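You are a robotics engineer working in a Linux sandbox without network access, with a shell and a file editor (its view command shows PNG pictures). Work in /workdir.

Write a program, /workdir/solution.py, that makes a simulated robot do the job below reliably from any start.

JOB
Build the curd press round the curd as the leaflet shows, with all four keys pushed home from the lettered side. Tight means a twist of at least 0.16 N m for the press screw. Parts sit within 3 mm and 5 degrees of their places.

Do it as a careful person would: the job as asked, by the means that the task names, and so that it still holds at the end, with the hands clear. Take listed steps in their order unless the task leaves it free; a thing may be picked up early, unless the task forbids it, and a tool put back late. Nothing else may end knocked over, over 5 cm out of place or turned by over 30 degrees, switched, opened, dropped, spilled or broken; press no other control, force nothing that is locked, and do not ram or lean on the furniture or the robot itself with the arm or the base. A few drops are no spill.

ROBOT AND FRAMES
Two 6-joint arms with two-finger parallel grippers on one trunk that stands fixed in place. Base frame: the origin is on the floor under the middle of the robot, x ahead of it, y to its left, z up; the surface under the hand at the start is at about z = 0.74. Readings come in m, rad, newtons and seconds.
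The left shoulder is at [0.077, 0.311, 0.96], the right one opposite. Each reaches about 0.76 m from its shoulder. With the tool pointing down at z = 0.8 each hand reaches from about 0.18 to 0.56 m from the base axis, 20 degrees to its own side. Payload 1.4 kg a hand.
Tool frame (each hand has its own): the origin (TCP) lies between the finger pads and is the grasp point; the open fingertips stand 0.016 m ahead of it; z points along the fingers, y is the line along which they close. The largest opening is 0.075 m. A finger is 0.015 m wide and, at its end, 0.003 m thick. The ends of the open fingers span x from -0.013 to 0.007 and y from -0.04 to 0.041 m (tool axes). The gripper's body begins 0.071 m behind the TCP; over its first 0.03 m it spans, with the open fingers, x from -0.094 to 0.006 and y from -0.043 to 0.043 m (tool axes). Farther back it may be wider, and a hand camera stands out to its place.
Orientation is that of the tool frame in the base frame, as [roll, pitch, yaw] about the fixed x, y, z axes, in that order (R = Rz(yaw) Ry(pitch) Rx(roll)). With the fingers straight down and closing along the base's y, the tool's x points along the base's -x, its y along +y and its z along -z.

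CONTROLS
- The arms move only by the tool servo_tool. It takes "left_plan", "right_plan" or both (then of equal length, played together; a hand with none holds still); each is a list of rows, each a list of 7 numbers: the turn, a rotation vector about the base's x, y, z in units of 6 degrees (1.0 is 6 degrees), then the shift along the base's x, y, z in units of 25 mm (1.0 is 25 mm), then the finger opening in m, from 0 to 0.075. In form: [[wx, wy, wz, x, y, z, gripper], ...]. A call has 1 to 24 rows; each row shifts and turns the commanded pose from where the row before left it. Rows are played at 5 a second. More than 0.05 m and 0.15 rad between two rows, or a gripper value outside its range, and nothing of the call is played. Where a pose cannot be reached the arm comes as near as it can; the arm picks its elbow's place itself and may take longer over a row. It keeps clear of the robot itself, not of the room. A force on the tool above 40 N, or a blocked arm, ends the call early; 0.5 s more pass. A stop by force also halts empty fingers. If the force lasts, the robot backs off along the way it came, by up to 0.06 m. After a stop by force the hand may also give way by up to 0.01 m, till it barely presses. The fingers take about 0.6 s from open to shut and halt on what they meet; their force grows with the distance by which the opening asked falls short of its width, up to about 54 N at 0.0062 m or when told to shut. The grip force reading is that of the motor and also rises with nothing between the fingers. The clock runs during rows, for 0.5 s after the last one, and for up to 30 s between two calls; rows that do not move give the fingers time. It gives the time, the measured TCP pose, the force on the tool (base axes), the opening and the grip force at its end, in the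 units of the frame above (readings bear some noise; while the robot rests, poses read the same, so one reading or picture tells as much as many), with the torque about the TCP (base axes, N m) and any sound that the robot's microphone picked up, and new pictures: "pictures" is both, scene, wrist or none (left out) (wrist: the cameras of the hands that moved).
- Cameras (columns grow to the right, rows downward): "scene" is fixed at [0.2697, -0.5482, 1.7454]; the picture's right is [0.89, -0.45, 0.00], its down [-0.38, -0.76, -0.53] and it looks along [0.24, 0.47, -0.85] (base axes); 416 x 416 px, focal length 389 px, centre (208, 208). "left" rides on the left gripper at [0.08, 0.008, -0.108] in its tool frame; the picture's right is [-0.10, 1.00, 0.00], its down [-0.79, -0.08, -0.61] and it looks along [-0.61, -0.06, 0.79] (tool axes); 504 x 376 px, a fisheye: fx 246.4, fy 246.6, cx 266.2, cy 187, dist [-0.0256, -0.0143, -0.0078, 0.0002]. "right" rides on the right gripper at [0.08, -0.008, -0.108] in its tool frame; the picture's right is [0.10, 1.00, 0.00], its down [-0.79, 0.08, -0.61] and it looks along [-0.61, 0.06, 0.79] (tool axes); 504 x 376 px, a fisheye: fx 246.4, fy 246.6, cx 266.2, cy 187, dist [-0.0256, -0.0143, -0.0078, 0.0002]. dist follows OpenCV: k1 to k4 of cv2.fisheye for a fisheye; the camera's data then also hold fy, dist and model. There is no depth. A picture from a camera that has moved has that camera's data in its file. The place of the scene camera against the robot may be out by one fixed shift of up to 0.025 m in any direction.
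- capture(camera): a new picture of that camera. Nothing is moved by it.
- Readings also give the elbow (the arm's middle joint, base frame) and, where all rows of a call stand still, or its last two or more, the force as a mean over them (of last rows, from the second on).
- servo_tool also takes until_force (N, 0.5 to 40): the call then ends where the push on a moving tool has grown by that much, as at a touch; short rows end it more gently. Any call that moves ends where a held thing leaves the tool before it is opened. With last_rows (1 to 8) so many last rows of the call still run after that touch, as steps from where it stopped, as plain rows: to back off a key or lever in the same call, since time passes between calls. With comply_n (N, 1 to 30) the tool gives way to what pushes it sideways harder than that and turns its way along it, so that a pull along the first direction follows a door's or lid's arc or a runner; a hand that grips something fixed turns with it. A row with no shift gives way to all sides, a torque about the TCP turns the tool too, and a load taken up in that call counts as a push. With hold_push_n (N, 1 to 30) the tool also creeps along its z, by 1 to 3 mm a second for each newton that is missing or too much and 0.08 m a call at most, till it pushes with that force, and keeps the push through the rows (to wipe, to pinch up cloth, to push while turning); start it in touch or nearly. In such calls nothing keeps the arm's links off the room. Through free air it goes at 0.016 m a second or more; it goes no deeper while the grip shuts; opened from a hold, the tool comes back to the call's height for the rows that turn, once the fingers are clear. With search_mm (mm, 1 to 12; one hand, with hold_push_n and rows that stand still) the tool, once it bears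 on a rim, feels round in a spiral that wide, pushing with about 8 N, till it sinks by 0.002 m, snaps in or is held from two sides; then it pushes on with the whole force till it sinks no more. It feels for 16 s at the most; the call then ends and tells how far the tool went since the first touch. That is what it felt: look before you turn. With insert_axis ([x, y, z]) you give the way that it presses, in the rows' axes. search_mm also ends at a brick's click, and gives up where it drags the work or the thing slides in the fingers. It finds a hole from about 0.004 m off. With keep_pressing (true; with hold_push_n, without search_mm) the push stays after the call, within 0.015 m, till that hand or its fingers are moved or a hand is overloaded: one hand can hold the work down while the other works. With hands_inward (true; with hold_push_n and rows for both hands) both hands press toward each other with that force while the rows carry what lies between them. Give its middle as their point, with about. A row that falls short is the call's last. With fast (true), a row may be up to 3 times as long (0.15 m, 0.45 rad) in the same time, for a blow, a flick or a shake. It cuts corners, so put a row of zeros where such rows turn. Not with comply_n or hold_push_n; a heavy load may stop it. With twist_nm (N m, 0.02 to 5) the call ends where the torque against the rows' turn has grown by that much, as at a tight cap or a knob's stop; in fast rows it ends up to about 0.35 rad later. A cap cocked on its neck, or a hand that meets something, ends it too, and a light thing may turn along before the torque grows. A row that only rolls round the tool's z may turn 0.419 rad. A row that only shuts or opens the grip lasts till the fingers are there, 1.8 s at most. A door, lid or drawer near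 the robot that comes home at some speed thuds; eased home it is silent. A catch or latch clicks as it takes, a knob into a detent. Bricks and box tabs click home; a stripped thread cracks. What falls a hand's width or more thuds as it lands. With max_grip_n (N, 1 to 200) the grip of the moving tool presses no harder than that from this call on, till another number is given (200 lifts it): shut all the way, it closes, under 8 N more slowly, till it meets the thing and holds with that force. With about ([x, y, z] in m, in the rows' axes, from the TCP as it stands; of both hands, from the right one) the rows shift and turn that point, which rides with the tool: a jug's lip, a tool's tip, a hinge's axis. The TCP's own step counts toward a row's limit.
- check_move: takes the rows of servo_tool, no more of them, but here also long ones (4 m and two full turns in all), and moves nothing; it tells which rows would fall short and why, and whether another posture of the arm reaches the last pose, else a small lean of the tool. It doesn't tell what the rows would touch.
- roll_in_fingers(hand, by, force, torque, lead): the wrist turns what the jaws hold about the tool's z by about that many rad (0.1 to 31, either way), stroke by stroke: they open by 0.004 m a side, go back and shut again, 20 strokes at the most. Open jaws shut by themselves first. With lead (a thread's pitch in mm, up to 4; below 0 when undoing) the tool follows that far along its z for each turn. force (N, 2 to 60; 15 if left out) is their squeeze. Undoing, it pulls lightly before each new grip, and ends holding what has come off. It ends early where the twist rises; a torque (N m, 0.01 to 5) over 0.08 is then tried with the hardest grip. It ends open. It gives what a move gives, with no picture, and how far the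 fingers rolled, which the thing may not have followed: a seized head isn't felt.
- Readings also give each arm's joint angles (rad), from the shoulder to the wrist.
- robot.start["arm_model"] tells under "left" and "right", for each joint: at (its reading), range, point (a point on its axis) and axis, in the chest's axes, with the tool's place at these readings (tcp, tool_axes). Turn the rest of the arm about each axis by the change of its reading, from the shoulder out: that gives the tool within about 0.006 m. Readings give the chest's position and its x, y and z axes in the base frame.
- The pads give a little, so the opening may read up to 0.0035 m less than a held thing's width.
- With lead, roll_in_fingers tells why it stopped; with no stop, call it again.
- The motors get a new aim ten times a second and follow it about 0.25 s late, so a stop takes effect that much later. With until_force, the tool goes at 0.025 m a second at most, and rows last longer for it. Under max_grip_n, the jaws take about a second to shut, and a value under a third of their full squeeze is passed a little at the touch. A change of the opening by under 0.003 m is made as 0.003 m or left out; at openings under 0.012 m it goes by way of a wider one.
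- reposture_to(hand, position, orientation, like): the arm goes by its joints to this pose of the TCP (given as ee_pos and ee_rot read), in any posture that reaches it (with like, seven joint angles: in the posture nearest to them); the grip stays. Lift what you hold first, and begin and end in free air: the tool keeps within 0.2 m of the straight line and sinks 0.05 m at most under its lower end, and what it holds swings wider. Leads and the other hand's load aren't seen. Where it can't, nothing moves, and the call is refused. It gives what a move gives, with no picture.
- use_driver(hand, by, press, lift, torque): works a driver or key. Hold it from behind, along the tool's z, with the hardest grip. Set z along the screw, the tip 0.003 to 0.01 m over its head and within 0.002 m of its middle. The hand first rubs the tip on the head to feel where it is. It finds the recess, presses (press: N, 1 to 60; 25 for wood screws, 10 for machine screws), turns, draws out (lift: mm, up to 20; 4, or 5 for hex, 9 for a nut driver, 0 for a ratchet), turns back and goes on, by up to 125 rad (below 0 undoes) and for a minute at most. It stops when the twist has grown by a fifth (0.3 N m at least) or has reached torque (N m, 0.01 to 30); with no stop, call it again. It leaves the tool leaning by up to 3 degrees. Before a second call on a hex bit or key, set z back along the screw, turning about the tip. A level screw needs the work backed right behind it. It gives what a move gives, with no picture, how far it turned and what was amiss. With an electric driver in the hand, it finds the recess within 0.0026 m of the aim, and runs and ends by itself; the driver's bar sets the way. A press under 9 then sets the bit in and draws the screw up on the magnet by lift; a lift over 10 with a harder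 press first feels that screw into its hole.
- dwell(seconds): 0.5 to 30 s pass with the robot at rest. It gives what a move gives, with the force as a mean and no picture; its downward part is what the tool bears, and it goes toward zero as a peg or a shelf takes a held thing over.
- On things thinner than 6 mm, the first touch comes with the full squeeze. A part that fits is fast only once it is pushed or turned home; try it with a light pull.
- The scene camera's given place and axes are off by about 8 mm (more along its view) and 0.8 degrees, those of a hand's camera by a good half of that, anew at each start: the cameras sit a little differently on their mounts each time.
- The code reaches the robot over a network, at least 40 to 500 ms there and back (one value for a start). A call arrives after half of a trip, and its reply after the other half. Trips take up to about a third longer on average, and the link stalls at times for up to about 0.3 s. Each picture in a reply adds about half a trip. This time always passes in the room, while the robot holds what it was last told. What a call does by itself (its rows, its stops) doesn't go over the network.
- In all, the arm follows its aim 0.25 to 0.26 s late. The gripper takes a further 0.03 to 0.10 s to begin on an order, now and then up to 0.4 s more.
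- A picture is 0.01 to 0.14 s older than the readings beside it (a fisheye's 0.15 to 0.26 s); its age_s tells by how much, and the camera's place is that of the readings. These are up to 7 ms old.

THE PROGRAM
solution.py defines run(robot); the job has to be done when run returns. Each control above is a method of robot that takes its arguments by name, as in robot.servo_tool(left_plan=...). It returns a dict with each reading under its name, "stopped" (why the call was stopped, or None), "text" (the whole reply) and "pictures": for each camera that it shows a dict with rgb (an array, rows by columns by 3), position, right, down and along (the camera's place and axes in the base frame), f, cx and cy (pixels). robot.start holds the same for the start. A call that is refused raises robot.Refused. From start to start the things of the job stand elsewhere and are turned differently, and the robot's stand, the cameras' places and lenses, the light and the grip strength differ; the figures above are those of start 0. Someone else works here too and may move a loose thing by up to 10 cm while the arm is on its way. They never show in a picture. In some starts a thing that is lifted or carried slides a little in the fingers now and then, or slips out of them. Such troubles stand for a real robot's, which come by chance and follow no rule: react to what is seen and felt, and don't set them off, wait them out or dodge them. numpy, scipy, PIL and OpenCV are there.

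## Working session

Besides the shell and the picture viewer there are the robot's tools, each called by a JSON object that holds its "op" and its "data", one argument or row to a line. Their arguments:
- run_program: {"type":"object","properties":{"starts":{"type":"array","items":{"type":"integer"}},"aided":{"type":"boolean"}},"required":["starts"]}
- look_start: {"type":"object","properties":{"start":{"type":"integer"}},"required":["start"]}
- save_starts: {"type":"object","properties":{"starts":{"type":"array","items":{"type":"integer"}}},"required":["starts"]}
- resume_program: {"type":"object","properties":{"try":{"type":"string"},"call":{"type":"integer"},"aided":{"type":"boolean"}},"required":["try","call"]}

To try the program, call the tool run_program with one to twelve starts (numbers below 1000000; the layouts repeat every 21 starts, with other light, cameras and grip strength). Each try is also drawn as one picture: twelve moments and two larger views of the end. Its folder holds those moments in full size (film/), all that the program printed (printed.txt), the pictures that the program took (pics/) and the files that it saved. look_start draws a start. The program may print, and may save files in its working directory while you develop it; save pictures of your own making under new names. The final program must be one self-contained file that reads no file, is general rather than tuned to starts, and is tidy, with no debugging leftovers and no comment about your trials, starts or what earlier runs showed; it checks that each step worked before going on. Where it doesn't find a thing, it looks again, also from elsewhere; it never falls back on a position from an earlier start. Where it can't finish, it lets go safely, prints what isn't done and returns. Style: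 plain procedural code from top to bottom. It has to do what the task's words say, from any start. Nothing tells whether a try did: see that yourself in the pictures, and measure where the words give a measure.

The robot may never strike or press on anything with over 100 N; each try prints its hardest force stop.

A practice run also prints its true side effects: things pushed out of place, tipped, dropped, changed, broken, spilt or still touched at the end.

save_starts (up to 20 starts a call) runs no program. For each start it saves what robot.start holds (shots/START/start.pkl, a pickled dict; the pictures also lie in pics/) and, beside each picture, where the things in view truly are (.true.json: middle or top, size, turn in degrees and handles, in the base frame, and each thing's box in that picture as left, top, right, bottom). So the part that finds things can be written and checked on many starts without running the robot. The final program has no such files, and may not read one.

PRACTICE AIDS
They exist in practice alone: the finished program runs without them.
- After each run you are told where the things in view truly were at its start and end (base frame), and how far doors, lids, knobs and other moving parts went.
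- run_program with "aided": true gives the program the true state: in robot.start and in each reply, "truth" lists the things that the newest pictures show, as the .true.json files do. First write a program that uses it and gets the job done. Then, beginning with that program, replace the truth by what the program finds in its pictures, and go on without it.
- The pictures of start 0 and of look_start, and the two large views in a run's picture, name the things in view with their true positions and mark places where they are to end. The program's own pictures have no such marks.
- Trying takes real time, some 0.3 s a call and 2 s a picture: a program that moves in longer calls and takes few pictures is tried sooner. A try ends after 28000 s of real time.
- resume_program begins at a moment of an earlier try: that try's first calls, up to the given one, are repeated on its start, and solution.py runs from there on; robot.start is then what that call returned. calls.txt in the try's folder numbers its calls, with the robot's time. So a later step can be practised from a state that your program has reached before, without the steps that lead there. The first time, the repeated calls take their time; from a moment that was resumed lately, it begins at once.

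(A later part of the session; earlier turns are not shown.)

```bash
cd /workdir && cat src/g_find.py; cat dev/hook.py
```

```text
# ---------------------------------------------------------------- finding things

# Each colour in log(red / green), log(green / blue) and log brightness: its mean, its scatter, and how the first two go with the third.
COLOURS = {
    "pale": ((0.15, 0.32, 5.11), (0.045, 0.07, 0.28), (-0.22, -0.35)),
    "oak": ((0.32, 0.56, 4.69), (0.065, 0.11, 0.45), (-0.26, -0.24)),
    "walnut": ((0.45, 0.45, 4.13), (0.11, 0.12, 0.5), (-0.14, -0.09)),
    "white": ((0.05, 0.12, 5.25), (0.04, 0.05, 0.26), (-0.1, -0.26)),
    "red": ((0.82, 0.29, 4.31), (0.16, 0.11, 0.4), (-0.22, -0.18)),
    "blue": ((-0.2, -0.16, 4.62), (0.14, 0.11, 0.4), (-0.06, 0.05)),
    "brass": ((0.3, 1.1, 4.52), (0.09, 0.22, 0.4), (-0.29, -0.42)),
    "black": ((0.09, 0.13, 3.9), (0.07, 0.09, 0.45), (0.0, -0.05)),
    "green": ((-0.21, 0.18, 5.02), (0.07, 0.06, 0.4), (0.15, -0.15))}
PASSES_FOR = {"pale": {"oak": 0.4, "white": 0.8}, "oak": {"pale": 0.5, "walnut": 0.4}, "walnut": {"oak": 0.25, "red": 0.2}, "white": {"pale": 0.1}}


def likeness(rgb, colour):
    """How much pixels look like a colour, from 0 to 1."""
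    logs = np.log(np.asarray(rgb, np.float32) + 12)
    a, b, bright = logs[..., 0] - logs[..., 1], logs[..., 1] - logs[..., 2], logs.mean(-1)
    odds = {}
    for name, (mean, scatter, slope) in COLOURS.items():
        c = bright - mean[2]
        square = ((a - mean[0] - slope[0] * c) / scatter[0]) ** 2 + ((b - mean[1] - slope[1] * c) / scatter[1]) ** 2 + (c / scatter[2]) ** 2
        odds[name] = (1 + square / 12) ** -7.5 / float(np.prod(scatter)) ** 0.5
    return sum(odds[name] * share for name, share in {colour: 1.0, **PASSES_FOR.get(colour, {})}.items()) / sum(odds.values())


def colour_match(view, thing, T):
    """How well the colour of a thing shows on its visible faces."""
    skin = thing.form.skin[::max(1, len(thing.form.skin) // 400)]
    if thing in job.trays:
        rim = thing.kind.form.points[thing.kind.form.points[:, 2] > -0.1 * MM]
        inner, outer = (pixels(view, carry(inv(view.pose) @ T, rim * scale)) for scale in (0.95, 1.09))
        both = is_clear(view, inner) & is_clear(view, outer)
        return float(np.mean(likeness(sample(view.rgb, inner), "pale") * likeness(sample(view.rgb, outer), "green") * both) / max(both.mean(), 0.1))
    skin = skin[skin[:, 2] > 46 * MM] if thing.form is SCREW else skin
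    for form, place in [(thing.form, T)] + in_the_way(thing, view):
        skin = skin[~hidden_by(form.boxes, carry(inv(place), view.pose[:3, 3]), carry(inv(place) @ T, skin), 0)]
    uv = pixels(view, carry(inv(view.pose) @ T, skin))
    uv = uv[is_clear(view, uv)]
    return float(likeness(sample(view.rgb, uv), thing.kind.colour).mean()) if len(uv) else 0.0


def silhouette(form, R, level):
    """Points round the outline, seen from above, of what reaches up to level, from the shape's middle; and their outward directions."""
    area = np.zeros((1000, 1000), np.uint8)
    boxes = (corners_of(form.boxes) - middle_of(form)) @ R.T
    for corners in boxes[boxes[..., 2].max(1) - boxes[..., 2].min() >= level * MM]:
        cv2.fillConvexPoly(area, cv2.convexHull(np.round(corners[:, :2] * 2000 + 500).astype(np.int32)), 1)
    ring = max(cv2.findContours(area, cv2.RETR_EXTERNAL, cv2.CHAIN_APPROX_NONE)[0], key=len)[:, 0]
    along = np.roll(ring, -3, 0) - np.roll(ring, 3, 0)
    some = np.linspace(0, len(ring), 36, endpoint=False).astype(int) + len(ring) // 72
    return (ring[some] - 500) / 2000, np.arctan2(along[some, 0], -along[some, 1])


def accounted_for(view):
    """Where a picture shows the room beyond the table, or parts that are already known."""
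    covered = np.zeros_like(view.clear)
    green = cv2.morphologyEx((likeness(view.rgb, "green") > 0.7).astype(np.uint8), cv2.MORPH_OPEN, np.ones((5, 5)))
    patches = [p for p in cv2.findContours(green, cv2.RETR_EXTERNAL, cv2.CHAIN_APPROX_SIMPLE)[0] if cv2.contourArea(p) > 2500]
    if patches:
        table = cv2.fillConvexPoly(covered.copy(), cv2.convexHull(np.vstack(patches)), 1)
        covered = 1 - cv2.dilate(table, np.ones((25, 25)))
    for thing in known_things():
        if thing not in job.trays:
            for box in thing.form.boxes:
                points = carry(inv(view.pose) @ pose_of(thing), np.stack(np.meshgrid(*np.linspace(*box, 3).T), -1).reshape(-1, 3))
                if points[:, 2].min() > 0:
                    cv2.fillConvexPoly(covered, cv2.convexHull(np.round(pixels(view, points)).astype(np.int32)), 1)
    return covered


def top_view(view, plane, cell, colour):
    """For a grid of points on a level: how much an edge shows there in each of twelve directions, and how much a colour."""
    uv = pixels(view, carry(inv(view.pose), plane))
    clear = (cv2.erode(is_clear(view, uv).astype(np.uint8), np.ones((3, 3))) > 0) & (sample(view.taken, uv) == 0)
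    rgb = sample(cv2.GaussianBlur(view.rgb, (0, 0), max(0.5, 0.3 * cell / MM)), uv).astype(np.float32)
    channels = cv2.transform(rgb, MIX)
    channels /= cv2.GaussianBlur(channels[..., 0], (0, 0), 2.0)[..., None] + 40
    du, dv = (cv2.Scharr(channels, -1, *order, scale=1 / 32) for order in ((1, 0), (0, 1)))
    cosine, sine = (du * du - dv * dv).sum(-1), (2 * du * dv).sum(-1)
    strength = np.hypot(cosine, sine) + (0.6 * EDGE_FLOOR) ** 2
    edges = [np.maximum(cosine * float(np.cos(2 * a)) + sine * float(np.sin(2 * a)), 0) / strength for a in np.arange(12) * np.pi / 12]
    return [np.where(clear, cv2.blur(edge ** 3, (3, 3)), 0.2) for edge in edges], np.where(clear, likeness(rgb, colour), 0.3)


def guesses(view, kind, R, levels, period, region, count):
    """The places within region where a top view of the picture looks most like a kind of part lying as R."""
    size = norm(kind.form.high - kind.form.low)
    cell = float(np.clip(size / 60, 1.5 * MM, 5 * MM))
    rim = int(size / 2 / cell) + 4
    xs, ys = (np.arange(a - rim * cell, b + rim * cell, cell) for a, b in zip(*region))
    yaws = np.arange(0, period, np.clip(4 * cell / size / DEG, 3, 10)) * DEG
    merit = np.zeros((len(yaws), (len(ys) - 2 * rim) // 2, (len(xs) - 2 * rim) // 2), np.float32)

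    def at(image, offset):
        j, i = rim + np.round(offset).astype(int)
        return image[i::2, j::2][:merit.shape[1], :merit.shape[2]]

    for level in levels:
        plane = np.stack(np.broadcast_arrays(xs[None], ys[:, None], (TABLE + TRAY) / 2 + level * MM), -1)
        edges, colour = top_view(view, plane, cell, kind.colour)
        points, outward = silhouette(kind.form, R, level)
        for total, yaw in zip(merit, yaws):
            for point, a in zip(points @ rz(yaw)[:2, :2].T / cell, outward + yaw):
                step = 2 * np.array([np.cos(a), np.sin(a)])
                total += at(edges[round(a / np.pi * 12) % 12], point) + 0.6 * at(colour, point - step) - 0.4 * at(colour, point + step)
    found = []
    for _ in range(count):
        k, i, j = np.unravel_index(merit.argmax(), merit.shape)
        point = plane[rim + 2 * i, rim + 2 * j]
        sight = point - view.pose[:3, 3]
        point = point + sight / sight[2] * (ground(point[None])[0] - (TABLE + TRAY) / 2) * (size < 0.28)
        found.append((merit[k, i, j] / len(levels), frame(point, rz(yaws[k]) @ R) @ frame(-middle_of(kind.form))))
        merit[np.abs(wrap(yaws - yaws[k], period * DEG)) < 20 * DEG, max(0, i - 2):i + 3, max(0, j - 2):j + 3] = 0
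    return found


def ground(points):
    """The height of the table or tray under points."""
    height = np.full(len(points), TABLE)
    for tray in job.trays:
        if tray.local is not None:
            height[(np.abs(carry(inv(tray.local), points))[:, :2] <= tray.form.high[:2]).all(1)] = TRAY
    return height


def settled(thing, T):
    """The pose in which a thing comes to rest from T, and how closely that is known."""
    form = thing.form
    if thing in job.trays or form is BASE:
        return frame([*T[:2, 3], TABLE + 45 * MM if form is BASE else TRAY], rz(yaw_of(T))), (0.2, 0.5)
    body = np.vstack([form.points, form.skin])
    centre = -8 * MM * Y if "key" in thing.name else 44 * MM * Z if form is SCREW else middle_of(form)
    for _ in range(3):
        points = carry(T, body)
        need = ground(points) - points[:, 2]
        arms = (points - carry(T, centre))[need > need.max() - 20 * MM]
        need = need[need > need.max() - 20 * MM]
        some = slice(None, None, max(1, len(need) // 250))
        tilt_x, tilt_y, rise = linprog([0, 0, 1], -np.column_stack([arms[:, 1], -arms[:, 0], np.ones(len(arms))])[some], -need[some],
                                       bounds=[(-0.12, 0.12)] * 2 + [(None, None)]).x
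        T = shifted(pivot(carry(T, centre), [tilt_x, tilt_y, 0]) @ T, rise * Z)
        if np.hypot(tilt_x, tilt_y) < 0.01:
            break
    heights = ground(np.vstack([carry(T, body) + 3 * MM * way for way in (X, -X, Y, -Y)]))
    return T, (5, 2.5) if np.ptp(heights) > 0 or form is SCREW else (1.5, 0.7) if "key" in thing.name else (0.4, 0.5)


def pad_at_rest(T):
    """The pad is alike at both ends and all round: its top is taken to be up, or toward the robot if it lies."""
    R = FLAT if abs(T[2, 2]) > 0.7 else rz(np.arctan2(T[0, 2], -T[1, 2]) % np.pi - np.pi) @ ON_SIDE
    middle = carry(T, middle_of(PAD))
    return frame([*middle[:2], ground(middle[None])[0] + 9.3 * MM], R) @ frame(-middle_of(PAD))


def lay(thing, T, yaw_doubt=4, place_doubt=5):
    """Believe that a thing lies at rest about at T."""
    T, (tilt_doubt, height_doubt) = settled(thing, pad_at_rest(T) if thing.form is PAD else T)
    M = lever(T[:3, 3] - carry(T, middle_of(thing.form)))
    attach(thing, None, T, M @ spread([tilt_doubt, tilt_doubt, yaw_doubt], [place_doubt, place_doubt, height_doubt]) @ M.T)


def overlaps(thing, T):
    """Whether a thing at T would share its room with another part."""
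    points = carry(T, thing.form.skin[::max(1, len(thing.form.skin) // 200)])
    return any(inside(carry(inv(pose_of(other)), points), other.form.boxes).mean() > 0.12
               for other in known_things() if other is not thing and other not in job.trays and other.form is not HOLDER)


def evidence(view, thing, found):
    """How well a fit bears out that the thing is there, from 0 to 1, and how much that counts."""
    whole = SimpleNamespace(**{**vars(view), "clear": np.ones_like(view.clear)})
    points, tangents, weights = outline(whole, thing.form, found.pose)
    if found.length < 25:
        return 0.0, 0.0
    share = found.length / max(found.length, weights @ drawn(view, found.pose, points, tangents)[2])
    sharpness = min(1.0, 0.3 / norm(found.pose[:3, 3] - view.pose[:3, 3]))
    return found.score * min(1.0, 0.4 + colour_match(view, thing, found.pose)) - 0.003 * found.strain, (share * sharpness) ** 2


def verdict(marks):
    score, weight = np.array(marks).T
    return (score @ weight + 0.03) / (weight.sum() + 0.15)


def find(thing, views, region, least=0.37, count=6):
    """Search the views for a thing within region; if it gets at least that mark, learn its pose."""
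    options, parent, local, thing.local = [], thing.parent, thing.local, None
    for view in views:
        view.pose = pose_of(view.camera)
        view.taken = accounted_for(view)
        for rest in thing.kind.rests:
            options += [(merit, T, view) for merit, T in guesses(view, thing.kind, *rest, region, count)]
    best, tried = (0.0, None), []
    for _, T, view in sorted(options, key=lambda o: -o[0]):
        if len(tried) >= 2 * count or any(norm(gap(T, U)[3:]) < 4 * MM and norm(gap(T, U)[:3]) < 6 * DEG for U in tried):
            continue
        lay(thing, T)
        if overlaps(thing, thing.local):
            continue
        tried.append(T)
        found = sighting(view, thing)
        marks = [evidence(view, thing, found)]
        if marks[0][0] < max(0.3, best[0] - 0.1):
            continue
        lay(thing, found.pose, 1.5, 1.5)
        marks += [evidence(other, thing, sighting(other, thing)) for other in views if other is not view]
        if verdict(marks) > best[0] and not overlaps(thing, thing.local):
            best = verdict(marks), thing.local
    thing.mark = best[0]
    if best[0] < least:
        attach(thing, parent, local, spread(2, 2))
        return False
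    lay(thing, best[1], 2, 2)
    for view in views:
        observe(view, thing)
    thing.lost, thing.seat = False, None
    return True


def credible(found):
    return found.score > 0.45 and found.length > 30 and found.strain < 40


def observe(view, thing):
    """Learn from a picture where a thing is, if it shows about where it is believed to be."""
    found = sighting(view, thing)
    if credible(found):
        learn(*found.lesson)


def keep_view(arm):
    """The arm's newest picture, with its camera's pose as an unknown of its own, so that it stays of use."""
    view, here = arm.view, pose_of(arm.camera)
    view.camera = add_node(None, here, np.zeros((6, 6)))
    copy = np.eye(len(job.covariance))
    copy[view.camera.slot] = sensitivity(arm.camera, here[:3, 3])
    job.covariance = copy @ job.covariance @ copy.T
    return view


def add_thing(name, side=0):
    job.things.append(add_node(None, None, np.zeros((6, 6)), name=name, kind=KINDS[name], form=KINDS[name].form, seat=None,
                               lost=True, side=side, takes=0, stopovers=[]))
    return job.things[-1]


def find_tray(arm, tray, views):
    """Find a tray by its outline and its racked parts together, and then each of these parts in its rack."""
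    racks = [(name, frame(np.array(place) * MM, R)) for name, place, R in RACKS[arm.name]]
    tray.form = laden(tray.kind.form, [(KINDS[name].form, T) for name, T in racks])
    found = any(find(tray, [view], side_region(arm, 0.3, 0.62, 0.15, 0.5)) for view in views)
    for view in views * found:
        get_bearings(view)
        observe(view, tray)
    tray.form = tray.kind.form
    if found:
        parts = [add_thing(name, arm.side) for name, _ in racks]
        for part, (_, T) in zip(parts, racks):
            attach(part, tray, T, spread([0.6, 0.6, 0.8], [1.2, 1.2, 0.4]))
            part.lost = False
        for part, view in itertools.product(parts, views):
            observe(view, part)
    return found


def side_region(arm, near=0.24, far=0.68, inner=0.0, outer=0.6):
    return (near, min(inner * arm.side, outer * arm.side)), (far, max(inner * arm.side, outer * arm.side))


def keyhole_signs(view, base):
    """For each keyhole that a picture could show, on either side: a vote for the base's lettered side being its -y, and its weight."""
    view.pose, T, votes = pose_of(view.camera), pose_of(base), []
    eye = carry(inv(T), view.pose[:3, 3])
    for end, side in itertools.product(BOTH, BOTH):
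        hole = np.array([100 * end, 65 * side, -18.7]) * MM
        patch = hole + np.array([[[x + dx, 0, dz] for dx in (-2, 0, 2) for dz in (-2, 0, 2)] for x in (0, -11, 11)]) * MM
        uv = pixels(view, carry(inv(view.pose) @ T, patch))
        size = 9 * MM * side * unit(eye - hole)[1] / norm(eye - hole) * view.focal[0]
        hidden = any(hidden_by(form.boxes, carry(inv(U), view.pose[:3, 3]), carry(inv(U) @ T, hole[None]), 4 * MM)[0] for form, U in in_the_way(base, view))
        if size > 2.5 and is_clear(view, uv).all() and not hidden:
            light = sample(view.rgb, uv).mean((1, 2)) + 3
            votes.append((-side * np.clip((0.85 - light[0] / light[1:].min()) / 0.15, -1, 1), size - 2))
    return votes


# ================================================================ DEV HOOK
import os, sys, pickle, time, types, glob, traceback, json
np.set_printoptions(precision=2, suppress=True, linewidth=200)
_m = types.ModuleType('solmod'); _m.Node = Node; Node.__module__ = 'solmod'; sys.modules['solmod'] = _m
D = SimpleNamespace(calls=0, t=0.0, log=open('log.txt', 'w', buffering=1), step=0, skip=0, t0=time.time(), start=int(os.getcwd().split('start')[-1]), notes=[])
D.cfg = json.load(open('/workdir/dev/cfg.json'))
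os.makedirs('v', exist_ok=True); TRIES = D.cfg.get('tries', 10)
_STATIC = {**{('kind', n): k for n, k in KINDS.items()}, **{('form', n): k.form for n, k in KINDS.items()}}
def say(*a): print_(f'{D.calls:4d} {D.t:6.1f}', *a, file=D.log)
print_ = print
def print(*a):
    say('PRINT', *a)
    if 'not finished' in str(a[0]): print_(f'[{D.calls}]', *a)
class _P(pickle.Pickler):
    def persistent_id(self, o):
        if o is job.robot or isinstance(o, SimpleNamespace) and hasattr(o, 'slopes'): return ('none', '')
        for k, v in _STATIC.items():
            if o is v: return k
class _U(pickle.Unpickler):
    def persistent_load(self, k): return _STATIC.get(tuple(k))
def checkpoint(tag):
    say('CHECKPOINT', tag)
    with open(f'ck_{D.calls:04d}.pkl', 'wb') as f: _P(f).dump((D.t, D.calls, D.step, vars(job)))
class _R:
    def __init__(s, r): s.r = r; s.start = r.start; s.Refused = r.Refused
    def __getattr__(s, n):
        def f(**k):
            D.calls += 1
            r = getattr(s.r, n)(**k); D.t = r.get('time', D.t); D.last = r
            if r.get('stopped'): say('STOPPED', r['stopped'])
            for line in r.get('text', '').split('\n'):
                if 'sound' in line or 'heard' in line or 'short' in line or 'note' in line: say('TEXT', line)
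            if n == 'capture': D.pic = r['pictures'][k['camera']]
            return r
        return f
_begin, _survey, _install, _parts, _lettered, _follow, _track, _look, _bear, _put, _take, _plan, _find, _setf, _run, _sits, _poke, _isin, _tighten, _roll, _insert = (
    begin, survey, install, parts, find_lettered_side, follow, track, look, bear, put, take, plan_move, find, set_fingers, run, sits, poke, is_in, tighten, roll, insert)
_NAMES = {'base': 'press base', 'plate': 'drain plate', 'curd': 'curd block', 'side board': 'grooved board', 'follower': 'press follower', 'pad': 'thrust pad',
          'upright': 'press upright', 'beam': 'press beam', 'screw': 'press screw'}
D.truth = {}; D.thing = None
def _wanted(step):
    todo = D.cfg.get('steps', {}).get(str(D.start), D.cfg.get('default'))
    if todo is None or step == 1: return True
    if step > max(todo): raise Trouble('dev stop')
    return step in todo
def begin(robot):
    _begin(_R(robot)); job.memo = {}
    if robot.start['time'] > 0:
        best = None
        for f in sorted(glob.glob(f'/workdir/runs/{D.cfg["from"]}_start{D.start}/ck_*.pkl')):
            c = _U(open(f, 'rb')).load()
            e = abs(c[0] - robot.start['time']) / 5 + 20 * (np.abs(c[3]['arms'][0].read - job.arms[0].read).max() + np.abs(c[3]['arms'][1].read - job.arms[1].read).max())
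            if best is None or e < least: best, least, which = c, e, f
        say('resume from', which, least, robot.start['time'], best[0])
        r = job.robot; D.t, D.calls, D.skip, state = best
        vars(job).update(state); job.robot = r; take_readings(robot.start); say('RESUMED')
        for t in job.things: vars(t).setdefault('awkward', False); vars(t).setdefault('origin', pose_of(t) if is_known(t) else None)
def survey():
    if not D.skip: _survey()
def parts(name):
    if name not in job.memo: job.memo[name] = _parts(name)
    return job.memo[name]
def find_lettered_side():
    if D.step >= D.skip:
        _lettered(); say('LETTERED yaw', round(yaw_of(job.base.local) / DEG))
    return True
def install(thing, seats):
    D.step += 1
    if D.step < D.skip or not _wanted(D.step): return
    say('=====', D.step, thing.name); checkpoint('install'); t = D.t; D.thing = thing
    try: _install(thing, seats)
    finally: D.notes.append(f'{thing.name[:2]}{D.t - t:.0f}')
def put(arm, seat):
    checkpoint('put'); D.seat = seat; _put(arm, seat)
def poke(key):
    checkpoint('poke'); D.seat = moved_seat(key.seat, key.seat.way * key.seat.rest); _poke(key)
def plan_move(thing, seats):
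    P = _plan(thing, seats); T = pose_of(thing) @ P.grasp.tool[0]
    say('plan', thing.name, P.arm.name, round(P.mark, 2), 'direct' if P.seat in seats else 'staging', 'pt', carry(P.grasp.gripped[0], PAD_POINT * Z) / MM,
        'lean', round(np.arccos(-T[2, 2]) / DEG), 'skew', round(norm(gap(P.grasp.tool[0], P.grasp.gripped[0])[:3]) / DEG), 'seat', (seat_pose(P.seat)[:3, 3] / MM).round())
    return P
def follow(arm, path, pace=1.0):
    try: _follow(arm, path, pace)
    finally:
        e = gap(tool_at(arm, path[-1]), tool_at(arm, arm.q))
        say('move', arm.name[0], 'at', pose_of(arm)[:3, 3].round(3) * 1000, 'len', round(norm(gap(*tool_at(arm, path[[0, -1]]))[3:]) / MM), 'err', (e[3:] / MM).round(1), 'w', round(arm.width / MM, 1))
def set_fingers(arm, opening, **o):
    q = arm.q; _setf(arm, opening, **o); say('fingers', arm.name[0], round(opening / MM, 1), '->', round(arm.width / MM, 1), 'F', D.last[arm.name + '_gripper_force'], 'moved', (gap(tool_at(arm, q), pose_of(arm))[3:] / MM).round(1))
def rel(thing, seat):
    e = gap(seat_pose(seat) @ frame(seat.foot), pose_of(thing) @ frame(seat.foot)); R = pose_of(seat.on)[:3, :3].T
    return f'foot {(R @ e[3:] / MM).round(1)} rot {(R @ e[:3] / DEG).round(1)}'
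def bear(arm, point, *stages):
    thing = arm.held; _bear(arm, point, *stages); seat = D.seat
    toe = pose_of(seat.on)[:3, :3].T @ (carry(pose_of(thing), seat.toe) - carry(seat_pose(seat), seat.toe)) / MM
    say(' ', sys._getframe(1).f_code.co_name, len(stages), rel(thing, seat), f'toe {toe.round(1)}' * bool(point is seat.toe), 'F', (pose_of(seat.on)[:3, :3].T @ (stages[-1][1] * np.ones(3))).round(1))
def sits(thing, seat):
    b = rel(thing, seat); D.ag = []; r = _sits(thing, seat); say('fits', r, b, np.round(D.ag, 2), '->', rel(thing, seat)); return r
_agree = agreement
def agreement(thing, T):
    r = _agree(thing, T); D.ag.append(r); return r
def is_in(thing, seat):
    r = _isin(thing, seat); say('is_in', r, rel(thing, seat)); return r
def track(view, thing):
    T = inv(pose_of(view.camera)) @ pose_of(thing); f = sighting(view, thing); r = _track(view, thing)
    view.pose = pose_of(view.camera); e = gap(view.pose @ T @ frame(middle_of(thing.form)), pose_of(thing) @ frame(middle_of(thing.form)))
    if thing is D.thing or thing is job.base or (f.length > 60 and (not r or norm(e[3:]) > 1.5 * MM)):
        D.seen.append(f'{thing.name[:6]}{"" if r else "!"} {f.score:.2f}/{f.length:.0f}/{f.strain:.0f} d{norm(e[3:]) / MM:.1f},{norm(e[:3]) / DEG:.1f}')
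    return r
def draw(view, name):
    view.pose = pose_of(view.camera); im = cv2.resize(view.rgb, None, fx=2, fy=2, interpolation=cv2.INTER_CUBIC)
    for t in known_things():
        p, _, _ = outline(view, t.form, pose_of(t), in_the_way(t, view))
        for u, v in ((pixels(view, carry(inv(view.pose) @ pose_of(t), p)) + .5) * 2).astype(int):
            im[v, u] = (255, 0, 255) if t.parent in job.arms else (0, 255, 255)
    cv2.imwrite(f'v/{D.calls:04d}{name}.jpg', im[:620, :, ::-1], [cv2.IMWRITE_JPEG_QUALITY, 92, cv2.IMWRITE_JPEG_SAMPLING_FACTOR, cv2.IMWRITE_JPEG_SAMPLING_FACTOR_444])
def _truth_line(thing):
    L = D.last.get('truth') or []
    for t in L:
        if t['name'] == 'press base': D.tbase = t
    if thing is None or not is_known(thing) or not hasattr(D, 'tbase') or not is_known(job.base): return ''
    B = pose_of(job.base); mid = carry(pose_of(thing), middle_of(thing.form))
    ts = [t for t in L if t['name'] == _NAMES.get(thing.name, thing.name)]
    if not ts: return 'T?'
    t = min(ts, key=lambda t: norm(np.array(t['centre']) - mid))
    if thing is job.base or norm(mid - B[:3, 3]) > 0.22: return f'T d{((np.array(t["centre"]) - mid) / MM).round()} tilt {t["tilt"]} yaw {t["yaw"]}'
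    true = (B[:3, :3].T @ (np.array(t['centre']) - D.tbase['centre'])) / MM - [0, 0, 22.5]
    return f'T {true.round(1)} est {(carry(inv(B), mid) / MM).round(1)} tilt {t["tilt"]} yaw {t["yaw"] - D.tbase["yaw"]}'
def look(arm, *things):
    D.seen = []
    if D.cfg.get('states'):
        with open(f'v/{D.calls + 1:04d}.pkl', 'wb') as f: _P(f).dump((D.t, D.calls, D.step, vars(job)))
    r = _look(arm, *things); say('look', arm.name[0], ' | '.join(D.seen), _truth_line(D.thing) if 'truth' in D.last else ''); draw(arm.view, arm.name[0])
    if arm.held is not None: say('   in hand', (arm.held.local[:3, 3] / MM).round(1), (turn_of(arm.held.local[:3, :3] @ D.__dict__.get('R0', np.eye(3)).T) / DEG).round(1))
    return r
def take(arm, thing, grasp):
    D.R0 = inv(grasp.gripped[0])[:3, :3]; _take(arm, thing, grasp)
def find(thing, views, region, least=0.37, count=6):
    r = _find(thing, views, region, least, count); say('find', thing.name, r, round(thing.mark, 2), r and (carry(pose_of(thing), middle_of(thing.form)) / MM).round()); return r
def run(robot):
    try: _run(robot)
    except Exception:
        say(traceback.format_exc()); print_(traceback.format_exc()[-600:])
    print_(' '.join(D.notes), f'calls {D.calls} t {D.t:.0f} real {time.time() - D.t0:.0f}')
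TIGHT = D.cfg.get('tight', TIGHT); STROKES = D.cfg.get('strokes', STROKES)
def tighten(screw):
    if D.step == 18 and D.cfg.get('tight'): return True
    D.step = 18; _wanted(D.step); say('=====', D.step, 'tighten'); checkpoint('tighten'); D.thing = screw; return _tighten(screw)
def roll(arm, screw, R, end):
    a = roll_of(arm, R); _roll(arm, screw, R, end); L = D.last
    say('roll', round(a / DEG), round(end / DEG), round(roll_of(arm, R) / DEG, 1), 'w', round(arm.width / MM, 1), 'g', L[arm.name + '_gripper_force'], 'ft', L[arm.name + '_ft_torque'], L[arm.name + '_contact_force'], 'h', round(over_pad(screw) / MM, 1))
    D.n = getattr(D, 'n', 0) + (arm.twist > 0.13)
    if D.cfg.get('tight') and D.n > 40: raise Trouble('dev stop')
    if D.cfg.get('tight') and arm.twist > 0.13 and end > a: look(other_arm(arm), job.base); say('   truth', [(t['name'][-5:], t['centre'], t['yaw']) for t in D.last.get('truth', []) if t['name'] in ('press base', 'press screw', 'thrust pad', 'press follower', 'press beam')])
```

```bash
cd /workdir && cat dev/entries.py | head -40; python3 dev/entries.py 021 "end board" | cut -c1-260 | head -70
```

```text
import re,sys,glob
pre,name=sys.argv[1],sys.argv[2]
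num=lambda s:[float(x) for x in s.split()]
for f in sorted(glob.glob(f'/workdir/runs/{pre}*/log.txt')):
    cur=None; row=''; truth=''
    for l in open(f):
        if '=====' in l:
            if row: print(row); row=''
            cur=l.split('=====')[1].strip(); 
        if not cur or not cur.endswith(name): continue
        m=re.search(r'T \[(.*?)\] est \[(.*?)\]',l)
        if m: truth=[round(a-b,1) for a,b in zip(num(m[1]),num(m[2]))]
        m=re.search(r'enter (\d) foot \[(.*?)\] rot \[(.*?)\]( toe \[(.*?)\])?',l)
        if m:
            if m[1]=='1':
                if row: print(row)
                row=f"{f.split('/')[-2][-2:]}:{cur.split()[0]} {l.split()[0]} e{truth}".replace(', ',',')
            v=num(m[5] or m[2]); row+=' '+('t' if m[5] else 'f')+','.join(f'{x:.1f}' for x in v)
        m=re.search(r'is_in (\w+) foot \[(.*?)\]',l)
        if m and row: row+=f' in{m[1][0]} {num(m[2])[2]:.0f}'
        m=re.search(r'fits (\w+)',l)
        if m and row: row+=f' sits{m[1][0]}'
    if row: print(row)
10:6 183 e[-2.3,-0.8,1.1] t1.6,-1.2,59.0 t1.7,-0.3,56.5 t2.9,5.9,49.3 f1.6,4.4,37.5 inT -1 sitsT
10:7 216 e[-0.6,0.3,0.2] t-1.6,-1.2,60.4 t0.0,-1.0,56.1 t0.9,4.5,48.0 f0.2,4.2,37.3 inT -0 sitsT
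12:6 205 e[0.4,-0.9,0.5] t0.7,-3.5,54.7 t0.5,-4.2,54.3 t-1.6,2.7,48.6 f-2.9,3.1,36.7 inT 0 sitsT
12:7 236 e[0.2,-0.4,0.7] t-3.8,-3.3,56.2 t0.0,-4.6,55.3 t0.1,-0.1,50.9 f-0.1,3.1,41.2 inT -1 sitsT
13:6 184 e[-0.4,-1.0,-0.2] t3.4,-3.8,59.8 t-0.1,-2.8,56.2 t-1.5,-1.5,56.7 f-1.2,-4.2,62.5 inF 63
13:6 197 e[0.4,-0.6,-0.7] t3.5,-3.1,63.8 t0.6,-1.3,58.5 t0.2,3.5,53.5 f-1.2,3.6,42.7 inT 2 sitsT
13:7 235 e[-1.1,-0.2,-0.7] t0.2,-3.5,58.1 t-0.3,-7.0,55.3 t3.4,-4.6,55.5 f3.7,-8.7,61.2 inF 62
13:7 251 e[0.0,0.2,-2.0] t-1.0,-3.2,58.2 t0.8,-4.8,56.3 t1.2,4.6,49.2 f1.2,0.4,46.2 inT 2 sitsF
13:7 293 e[-0.5,-0.3,-0.1] t-2.1,-3.0,59.3 t12.6,-1.6,49.2
13:7 302 e[-0.1,0.0,-0.2] t-2.6,-2.3,59.8 t13.0,-1.3,51.6
13:7 308 e[-0.1,-0.4,-0.8] t-3.2,-1.1,59.1 t11.0,-2.3,51.0
13:7 314 e[-0.2,0.3,-0.7] t-3.6,-2.3,61.2 t11.8,-2.9,53.7
13:7 320 e[0.8,0.0,-0.8] t-1.6,-0.7,58.8 t14.1,-0.2,49.6
13:7 331 e[0.8,0.0,-0.8] t0.4,1.0,0.6 sitsT
13:7 353 e[-0.1,-0.2,0.3] t-2.8,-4.4,58.2 t2.5,-3.4,54.4 t-3.1,4.1,46.1 f-4.5,5.7,36.5 inT 1 sitsF
13:7 383 e[0.4,0.2,-0.6] t-1.1,-1.6,60.5 t17.5,-4.7,56.5
13:7 389 e[-0.2,-0.4,-0.3] t-1.5,-3.5,58.9 t3.8,-6.3,57.0 t1.5,-1.8,55.2 f-4.6,3.6,46.3 inT 1 sitsF
13:7 421 e[-1.9,-4.6,-7.9] t0.1,-0.0,0.7 sitsT
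14:6 189 e[-0.5,0.3,-0.5] t2.3,-3.0,57.5 t0.2,-4.2,55.5 t-0.2,1.3,49.3 f-1.3,5.1,35.4 inT 0 sitsT
14:7 221 e[-0.3,0.9,-1.0] t-3.2,-4.3,61.4 t-1.6,-2.7,55.1 t-1.1,4.6,46.1 f-1.1,3.8,36.7 inT 0 sitsT
15:6 181 e[0.2,0.6,-0.9] t2.9,-3.8,58.8 t-0.4,-2.2,56.6 t-1.8,2.4,50.7 f-2.4,4.0,40.4 inT 1 sitsT
15:7 215 e[0.9,-0.5,-0.8] t-1.7,-3.7,57.5 t-0.6,-5.9,56.0 t1.2,-3.2,56.8 f1.5,-6.2,62.9 inF 62
15:7 231 e[-0.4,-1.4,-0.3] t-3.0,-3.0,62.1 t0.2,-3.8,56.6 t0.9,3.5,49.2 f0.7,3.4,39.9 inT 8 sitsF
15:7 262 e[0.4,-0.6,-0.1] t-1.7,-1.8,61.5 t0.8,-1.4,58.5 t1.2,3.4,53.7 f1.2,3.6,45.6 inT 8 sitsF
15:7 293 e[-0.5,-15.5,-2.4] t1.2,-0.8,8.4 sitsT
15:7 316 e[0.4,-1.4,0.0] t-3.3,-2.6,61.9 t-0.4,-4.1,55.9 t1.0,5.4,49.3 f0.7,4.6,41.1 inT 9 sitsF inT -1 sitsT
17:6 177 e[-0.8,0.1,-0.6] t1.6,-1.9,58.0 t1.0,-1.2,56.6 t0.4,3.0,50.2 f-0.5,3.8,38.3 inT 1 sitsT
17:7 212 e[0.6,-1.6,-0.3] t-1.9,-2.5,59.7 t-1.8,-4.6,56.3 t-0.4,4.5,48.5 f-0.2,4.1,40.7 inT 1 sitsT
18:6 176 e[-0.9,0.6,0.1] t4.8,-4.1,62.4 t-17.8,-3.1,56.1
18:6 182 e[-0.2,0.6,-0.6] t4.1,-2.4,62.3 t-14.9,-4.2,56.5
18:6 188 e[-0.9,0.5,0.0] t4.8,-1.4,62.4 t1.5,-1.0,57.4 t-0.5,5.3,49.3 f-0.9,3.2,38.3 inT 1 sitsT
18:7 229 e[-3.5,-2.4,2.4] t-2.7,-1.6,59.0 t4.1,-2.9,53.7 t5.9,-1.9,53.9 f6.4,-2.6,60.5 inF 62
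18:7 242 e[-2.7,-0.2,0.4] t-2.7,-2.7,59.2 t3.6,-4.0,54.6 t5.4,-2.3,54.6 f5.9,-5.3,61.0 inF 59
18:7 258 e[-2.2,-0.6,-1.4] t-1.7,-2.1,60.0 t3.5,-2.5,56.1 t3.8,4.3,49.6 f4.2,4.3,41.0 inT 2 sitsF
18:7 297 e[0.0,0.9,0.0] t-1.3,-2.7,60.9 t0.5,-3.9,55.5 t1.3,3.3,48.5 f1.0,2.5,39.0 inT -1 sitsT
19:6 200 e[0.9,-1.4,1.0] t2.7,-4.5,59.3 t-0.5,-4.2,55.9 t-1.4,-0.2,47.8 f-0.8,2.0,40.5 inT -0 sitsT
19:7 233 e[0.4,-0.2,-0.4] t-1.7,-2.5,59.0 t-0.8,-5.2,55.5 t-0.4,4.2,46.5 f-0.4,5.0,37.2 inT -0 sitsT
t2:6 160 e[-0.4,0.3,-0.7] t2.7,-3.0,58.7 t1.0,-3.4,56.8 t-1.1,2.8,51.9 f-1.8,5.5,38.8 inT 1 sitsF inT -4 sitsT
t2:7 207 e[0.7,-1.8,-0.9] t-2.0,-4.0,59.6 t-0.4,-4.0,56.9 t1.3,-3.2,56.9 f1.8,-3.9,62.8 inF 63
t2:7 220 e[0.5,-0.5,-0.9] t-1.2,-2.6,62.8 t-0.0,-1.4,56.7 t0.3,4.6,48.2 f0.4,3.9,39.3 inT 3 sitsT
t8:6 162 e[-1.0,-2.0,11.8] t3.5,-1.4,58.1 t-13.8,0.2,46.7
t8:6 168 e[-2.3,3.5,17.3] t4.2,-1.8,59.8 t-11.5,-0.0,47.6
t8:6 180 e[0.5,-5.5,0.7] t1.8,-1.9,57.8 t-13.5,-3.3,53.9
t8:6 186 e[1.3,-5.0,2.0] t1.8,-4.3,57.9 t-12.3,-4.2,54.5
t8:6 195 e[0.2,0.0,-0.7] t6.3,-4.3,62.7 t-16.1,-4.3,56.5
t8:6 206 e[0.2,0.0,-0.7] t0.6,-0.3,1.8 sitsT
t8:6 226 e[0.9,-0.1,0.6] t1.9,-2.6,60.5 t0.0,-1.1,55.4 t-1.4,5.0,46.8 f-2.3,3.8,36.7 inT -0 sitsT
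t8:7 255 e[1.0,-1.2,-0.2] t-2.2,-2.4,61.9 t-0.7,-3.1,56.5 t0.0,4.7,48.5 f0.1,4.6,38.4 inT 11 sitsF
t8:7 286 e[-0.8,-1.3,-0.9] t-2.4,-2.2,59.9 t0.7,-3.7,56.4 t1.1,5.0,49.9 f1.4,4.2,40.9 inT 2 sitsF inT 3 sitsF inT 4 sitsT
t9:6 171 e[1.2,0.2,-1.7] t2.2,-3.5,58.0 t-0.9,-5.0,57.4 t-1.1,-2.3,57.5 f-0.8,-5.5,63.5
t9:6 179 e[1.2,0.2,-1.7] t-0.0,0.6,2.4 sitsT
t9:6 201 e[0.8,0.1,-1.5] t2.7,-2.5,62.9 t-19.0,-2.2,56.8
t9:6 207 e[0.7,0.5,-0.7] t3.4,-2.6,59.3 t0.8,-3.7,56.4 t-1.1,0.8,51.2 f-2.0,3.7,39.1 inT -2 sitsT
t9:7 241 e[1.5,0.3,-1.1] t-2.1,-2.8,60.6 t-0.3,-2.7,56.4 t0.0,3.9,49.1 f0.3,4.0,40.4 inT 8 sitsF
t9:7 275 e[1.2,-2.1,0.6] t1.1,0.4,1.8 sitsT
t9:7 298 e[0.9,0.9,-1.4] t-1.8,-5.9,61.9 t16.1,-3.7,56.8
t9:7 304 e[1.1,0.9,-1.2] t-1.2,-3.9,63.3 t0.4,-2.5,57.8 t1.4,4.8,51.4 f1.0,3.4,44.1 inT 1 sitsT
```

```bash
cd /workdir && python3 dev/entries.py 021 "follower" | cut -c1-260 | head -30; sed -n 1,60p src/a_geom.py | head -120
```

```text
10:8 280 e[-0.7,-0.2,-1.3] t3.3,-3.7,13.8 t-0.9,5.3,7.5 f1.5,2.9,3.8 inT -1 sitsT
14:8 251 e[-0.4,-0.6,-1.1] t2.2,-2.0,10.7 t-2.0,5.1,6.2 f-2.2,2.2,2.2 inT 0 sitsT
15:8 373 e[-0.8,-1.1,-2.5] t3.3,-4.2,11.8 t-2.0,5.3,7.7 f-1.5,2.6,2.2 inT 1 sitsT
17:8 251 e[0.2,-0.4,-1.3] t3.6,-2.5,12.7 t-2.2,3.6,11.6 f-1.3,0.3,7.0 inT 1 sitsT
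18:8 331 e[-1.0,-0.4,-1.7] t2.4,-3.0,11.0 t-2.2,5.3,7.6 f-1.2,-0.4,1.9 inT 0 sitsT
19:8 264 e[-0.2,-0.7,-1.5] t2.5,-3.0,11.6 t-0.4,7.8,7.5 f-2.4,5.6,3.1 inT 0 sitsT
t2:8 257 e[0.1,-0.4,-0.8] t4.4,-2.6,10.7 t-3.2,5.8,6.1 f-5.4,7.7,2.0 inF 2
t2:8 273 e[-0.2,-0.7,-1.0] t4.9,-2.2,12.1 t-2.4,5.1,8.8 f-1.6,-0.8,4.8 inT 1 sitsT
t8:8 356 e[-0.6,-0.8,-1.4] t3.1,-2.8,12.0 t-2.7,5.9,9.6 f-1.3,0.8,4.7 inT 1 sitsT
t9:8 342 e[-0.2,0.2,-1.9] t3.5,-2.3,11.2 t-2.4,5.2,5.4 f-1.3,1.9,1.6 inT 1 sitsT
"""Builds the curd press of the leaflet round the curd.

Every part is found by fitting its edges in the pictures of the hand cameras. One Kalman filter holds
the poses of the parts and the errors of the arms, so that each part is put in its place relative to
what it has to fit into. Poses are 4 x 4 matrices, in m and rad.
"""
import itertools
from types import SimpleNamespace

import cv2
import numpy as np
from scipy.optimize import linprog
from scipy.spatial.transform import Rotation

cv2.setNumThreads(1)

MM = 0.001
DEG = np.pi / 180
TABLE = 0.74
TRAY = 0.75
WIDE = 0.075
HANDS = ("left", "right")
SIDE = {"left": 1, "right": -1}
BOTH = (-1, 1)
X, Y, Z = np.eye(3)
DOWN = np.diag([-1.0, 1.0, -1.0])

job = SimpleNamespace()


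class Trouble(Exception):
    """A step that did not work."""


# ---------------------------------------------------------------- poses (one, or arrays of them)

def round_axis(axis, angle):
    R = np.zeros(np.shape(angle) + (3, 3))
    i, j = (axis + 1) % 3, (axis + 2) % 3
    R[..., axis, axis] = 1
    R[..., i, i] = R[..., j, j] = np.cos(angle)
    R[..., j, i] = np.sin(angle)
    R[..., i, j] = -R[..., j, i]
    return R


def rx(angle):
    return round_axis(0, angle)


def ry(angle):
    return round_axis(1, angle)


def rz(angle):
    return round_axis(2, angle)


def turn(vector):
    return Rotation.from_rotvec(vector).as_matrix()
```

```bash
cd /workdir && grep -h "TEXT" runs/021_start*/log.txt | cut -c13-330 | sed 's/[0-9.]\+/N/g' | sort | uniq -c | sort -rn | head -12; grep -h "other arm" runs/021_start{2,8,19,15,16}/log.txt | cut -c1-300 | awk 'NR<=8 || NR%6==0' | head -16
```

```text
     10 TEXT left hand out of reach, approached as far as the arm can: row N (row N: the arm would meet the other arm; short by N m and N rad)
      6 TEXT right hand out of reach, approached as far as the arm can: row N (row N: the arm would meet the other arm; short by N m and N rad)
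      2 TEXT heard: thud
      1 TEXT right hand out of reach, approached as far as the arm can: row N (row N: the arm can't take that pose from this posture; short by N m and N rad)
      1 TEXT left hand out of reach, approached as far as the arm can: row N (row N: the arm can't take that pose from this posture; short by N m and N rad)
      1 TEXT heard: thud, thud
 259  521.8 TEXT left hand out of reach, approached as far as the arm can: row 9 (row 9: the arm would meet the other arm; short by 0.007 m and 0.017 rad)
 260  522.6 TEXT left hand out of reach, approached as far as the arm can: row 1 (row 1: the arm would meet the other arm; short by 0.006 m and 0.017 rad)
 386  898.8 TEXT left hand out of reach, approached as far as the arm can: row 12 (row 12: the arm would meet the other arm; short by 0.004 m and 0.017 rad)
 266  502.7 TEXT left hand out of reach, approached as far as the arm can: row 11 (row 11: the arm would meet the other arm; short by 0.004 m and 0.017 rad)
 697 1487.6 TEXT right hand out of reach, approached as far as the arm can: row 11 (row 11: the arm would meet the other arm; short by 0.01 m and 0.07 rad)
 698 1489.5 TEXT right hand out of reach, approached as far as the arm can: row 2 (row 2: the arm would meet the other arm; short by 0.005 m and 0.035 rad)
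 699 1491.6 TEXT right hand out of reach, approached as far as the arm can: row 3 (row 3: the arm would meet the other arm; short by 0.024 m and 0.122 rad)
 700 1493.5 TEXT right hand out of reach, approached as far as the arm can: row 2 (row 2: the arm would meet the other arm; short by 0.008 m and 0.035 rad)
  14   50.5 TEXT left hand out of reach, approached as far as the arm can: row 1 (row 1: the arm would meet the other arm; short by 0.006 m and 0.0 rad)
```

```bash
cd /workdir && sed -n 1,60p runs/021_start16/log.txt | cut -c1-170 | grep -v "^ *[0-9]* *[0-9.]* find " | head -40; grep -n "" runs/021_start15/log.txt | awk -F: '$2+0>=690' | cut -d: -f2- | cut -c1-170 | grep -n "" | sed -n 1,24p | cut -d: -f2-
```

```text
   1    2.7 move l at [360. 331. 991.] len 281 err [-0.5  1.2  0.9] w 75.1
   3    5.5 move r at [ 360. -329.  990.] len 183 err [-0.3  1.  -0.1] w 75.1
   5    8.4 move l at [419. 151. 999.] len 191 err [-0.5  0.7 -1.2] w 75.1
   7   10.6 move r at [ 478. -350.  978.] len 122 err [-1.5  0.5 -2.4] w 75.1
   9   13.4 move l at [478. 348. 979.] len 209 err [-1.9 -1.6 -0.6] w 75.1
  11   16.2 move r at [ 419. -150. 1001.] len 209 err [-0.7  0.1  1.4] w 75.1
  13   49.3 TEXT left hand out of reach, approached as far as the arm can: row 11 (row 11: the arm would meet the other arm; short by 0.038 m and 0.07 rad)
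  13   49.3 move l at [448.  39. 869.] len 495 err [104.3 115.2  80.4] w 75.1
  13   49.3 PRINT Trying again: the left arm is held up
  14   50.5 TEXT left hand out of reach, approached as far as the arm can: row 1 (row 1: the arm would meet the other arm; short by 0.006 m and 0.0 rad)
  14   50.5 move l at [448.  39. 868.] len 175 err [104.3 115.2  80.2] w 75.1
  14   50.5 PRINT Trying again: the left arm is held up
  15   51.6 TEXT left hand out of reach, approached as far as the arm can: row 1 (row 1: the arm would meet the other arm; short by 0.006 m and 0.0 rad)
  15   51.6 move l at [448.  39. 868.] len 175 err [104.3 115.2  80.2] w 75.1
  15   51.6 PRINT Trying again: the left arm is held up
  16   52.8 TEXT left hand out of reach, approached as far as the arm can: row 1 (row 1: the arm would meet the other arm; short by 0.006 m and 0.0 rad)
  16   52.8 move l at [448.  39. 868.] len 175 err [104.3 115.2  80.1] w 75.1
  16   52.8 PRINT Trying again: the left arm is held up
  17   53.9 TEXT left hand out of reach, approached as far as the arm can: row 1 (row 1: the arm would meet the other arm; short by 0.006 m and 0.0 rad)
  17   53.9 move l at [448.  39. 868.] len 175 err [104.3 115.2  80.1] w 75.1
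  17   53.9 PRINT Trying again: the left arm is held up
  18   55.1 TEXT left hand out of reach, approached as far as the arm can: row 1 (row 1: the arm would meet the other arm; short by 0.006 m and 0.0 rad)
  18   55.1 move l at [448.  39. 868.] len 175 err [104.1 115.3  80.1] w 75.1
  18   55.1 PRINT Trying again: the left arm is held up
  18   55.1 PRINT The press is not finished: the lettered side of the base is not known. Not in place: side board, side board, end board, end board, curd, plate, follower
  19   58.8 move l at [290. 448. 996.] len 459 err [ 0.3 -2.4 -4.2] w 75.1
  20   62.0 move r at [ 294. -451. 1000.] len 338 err [ 3.9 -1.4 -0.4] w 75.1
 690 1473.8   push 1 foot [ -1.4 -26.2   0.6] rot [0.  0.1 0.3]  F [0. 0. 0.]
 691 1475.4   push 1 foot [  0.5 -10.9   2. ] rot [-0.1 -0.2  0.4]  F [0. 0. 0.]
 692 1477.0   push 1 foot [-0.5  0.2 -0.2] rot [-0.2 -0.1  0.3]  F [0. 0. 0.]
 693 1479.1   poke 1 foot [-0.1  1.   1.2] rot [-0.2  0.1  0.1]  F [-0.  3. -0.]
 694 1480.7 move r at [ 489. -139.  774.] len 15 err [ 0.9  1.5 -3.2] w 0.0
 695 1480.7 look r base 0.82/702/0 d0.4,0.1 | long k 0.81/134/1 d0.7,0.7 T [100.5 -30.8 -18.2] est [100.5 -31.6 -18.5] tilt 90 yaw 0.0
 696 1480.7 look l base 0.72/273/0 d0.1,0.0 | side b! 0.25/313/7 d0.0,0.0 | long k 0.84/56/0 d0.3,0.2 T [100.5 -30.9 -18.2] est [100.6 -31.6 -18.6] tilt 90 yaw 0.0
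 696 1480.7 is_in True foot [0.4 0.4 0.6] rot [ 0.5 -0.3  0.2]
 696 1480.7 fits True foot [0.4 0.4 0.6] rot [ 0.5 -0.3  0.2] [] -> foot [0.4 0.4 0.6] rot [ 0.5 -0.3  0.2]
 696 1480.7 ===== 13 long key
 696 1480.7 CHECKPOINT install
 696 1480.7 plan long key right -0.28 direct pt [  0. -11.   4.] lean 12 skew 0 seat [295. -81. 766.]
 697 1487.6 TEXT right hand out of reach, approached as far as the arm can: row 11 (row 11: the arm would meet the other arm; short by 0.01 m and 0.07 rad)
 697 1487.6 move r at [ 426. -206.  944.] len 238 err [ 95.9 105.7 128. ] w 25.0
 697 1487.6 PRINT Trying again: the right arm is held up
 697 1487.6 plan long key right -0.28 direct pt [  0. -11.   4.] lean 12 skew 0 seat [295. -81. 766.]
 698 1489.5 TEXT right hand out of reach, approached as far as the arm can: row 2 (row 2: the arm would meet the other arm; short by 0.005 m and 0.035 rad)
 698 1489.5 move r at [ 429. -207.  949.] len 192 err [ 98.8 104.1 132.9] w 25.0
 698 1489.5 PRINT Trying again: the right arm is held up
 698 1489.5 plan long key right -0.28 direct pt [  0. -11.   4.] lean 12 skew 0 seat [295. -81. 766.]
 699 1491.6 TEXT right hand out of reach, approached as far as the arm can: row 3 (row 3: the arm would meet the other arm; short by 0.024 m and 0.122 rad)
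 699 1491.6 move r at [ 431. -210.  953.] len 196 err [101.  102.  136.9] w 25.0
 699 1491.6 PRINT Trying again: the right arm is held up
 699 1491.6 plan long key right -0.28 direct pt [  0. -11.   4.] lean 12 skew 0 seat [295. -81. 766.]
```

```bash
cd /workdir && for s in 2 8 9 10 12 13 14 15 17 18 19; do awk '/===== 3 curd/{f=1} /===== 4/{f=0} f' runs/021_start$s/log.txt | grep -E "enter|rest_in|fits|look r" | tail -5 | sed -E 's/^ *[0-9]+ +[0-9.]+ +//; s/rot \[[^]]*\]//g; s/look r.*T \[/T [/; s/toe.*//; s/F \[.*//; s/tilt.*//; s/ +/ /g' | tr '\n' ';' | cut -c1-300; echo; done
```

```text
T [-0.2 1.1 39.5] est [ 0.5 1.1 38.3] ;enter 1 foot [ 0.8 -0.7 2.2] ;rest_in 2 foot [-0.1 -0.8 -0. ] ;T [-1.6 -1.4 28.5] est [-2.7 -3.1 29.6] ;fits True foot [-1.9 -3.4 1.6] [0.77 0.67] -> foot [-1.1 -0.7 0.4] ;

T [ 0.3 -1.2 40.5] est [-0.2 -0.7 38.7] ;enter 1 foot [-0.5 -1.1 1.7] ;rest_in 2 foot [-1.3 0.1 -0.9] ;T [ 0. -0.2 28.5] est [-0.8 -0. 28. ] ;fits True foot [-0.7 0.1 -0. ] [] -> foot [-0.6 0.1 0. ] ;

T [ 0.3 -0.7 37.5] est [-0.4 -1.4 38. ] ;enter 1 foot [ 0.6 -1.1 1.1] ;rest_in 2 foot [0.5 0.4 0.9] ;T [ 1.3 -0.5 28.5] est [ 0.3 -0.4 28.6] ;fits True foot [ 0.5 -0.4 1.2] [] -> foot [ 0.7 -0.5 1.1] ;

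T [-1.1 -0.1 38.5] est [ 0.3 -0.5 37. ] ;enter 1 foot [-1.3 -1.2 0.8] ;rest_in 2 foot [-0.1 -1.3 -0.3] ;T [-1.1 -0.1 28.5] est [-0.7 -0.4 28.5] ;fits True foot [-0.9 -0.6 0.5] [] -> foot [-1. -0.4 0.4] ;

T [-1.3 0.5 40.5] est [-0.7 0.2 39.6] ;enter 1 foot [-0.3 -0.1 1. ] ;rest_in 2 foot [-0.7 0.3 -0.6] ;T [-1.3 0.6 28.5] est [-1.2 0.7 28.3] ;fits True foot [-1.1 0.6 0.3] [] -> foot [-1. 0.6 0.3] ;

T [-1.2 -0.1 40.5] est [ 0.4 0.3 39.2] ;enter 1 foot [1.2 0.2 1.4] ;rest_in 2 foot [ 0.8 0.1 -1.5] ;T [-0.2 0.1 28.5] est [ 0.5 0.4 26.8] ;fits True foot [ 0.1 0. -0.2] [] -> foot [-0. 0.1 0.1] ;

T [-0. 0. 28.5] est [ 0.5 0. 43. ] ;enter 1 foot [ 0.7 -0.9 15.6] ;rest_in 2 foot [ 1.1 -0.3 12.8] ;T [ 0.2 -0.9 28.5] est [ 1.2 0.8 28. ] ;fits True foot [1.2 0.6 0. ] [] -> foot [ 0.7 -0.3 0.1] ;

T [-0.2 1. 38.5] est [ 0.5 0.9 36.9] ;enter 1 foot [ 2.2 -1. 3.3] ;rest_in 2 foot [ 1.1 0.7 -0. ] ;T [ 0.1 0. 28.5] est [-0.4 0.3 28.9] ;fits True foot [ 0. -0.3 0.9] [0.76 0.78] -> foot [-0. 0.7 0.5] ;

T [ 0.4 -1.9 38.5] est [ 0.9 -1.5 37.9] ;enter 1 foot [-0.1 0.8 3. ] ;rest_in 2 foot [ 0.6 -0.8 0.3] ;T [ 0.1 -0.9 28.5] est [-0.1 -0.6 27.8] ;fits True foot [-0.1 -0.8 0.5] [] -> foot [-0.1 -0.7 0.6] ;

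T [-1.5 0.4 38.5] est [ 0.2 0.3 37.8] ;enter 1 foot [ 0.7 -0.1 0.1] ;rest_in 2 foot [ 1.3 -0. 0.6] ;T [-0.4 -0.2 28.5] est [-0.2 -0.1 28.2] ;fits True foot [-0.3 0. 0.2] [] -> foot [-0.4 -0. 0.2] ;

T [-0.7 -1.2 40.5] est [-0.9 -0.2 39.9] ;enter 1 foot [-0.5 0.2 0.2] ;rest_in 2 foot [ 0. -0.7 -0.1] ;T [ 1. 0.3 28.5] est [ 0.4 0.2 28.5] ;fits True foot [ 0.3 -0.1 0.5] [] -> foot [0.3 0. 0.5] ;
```

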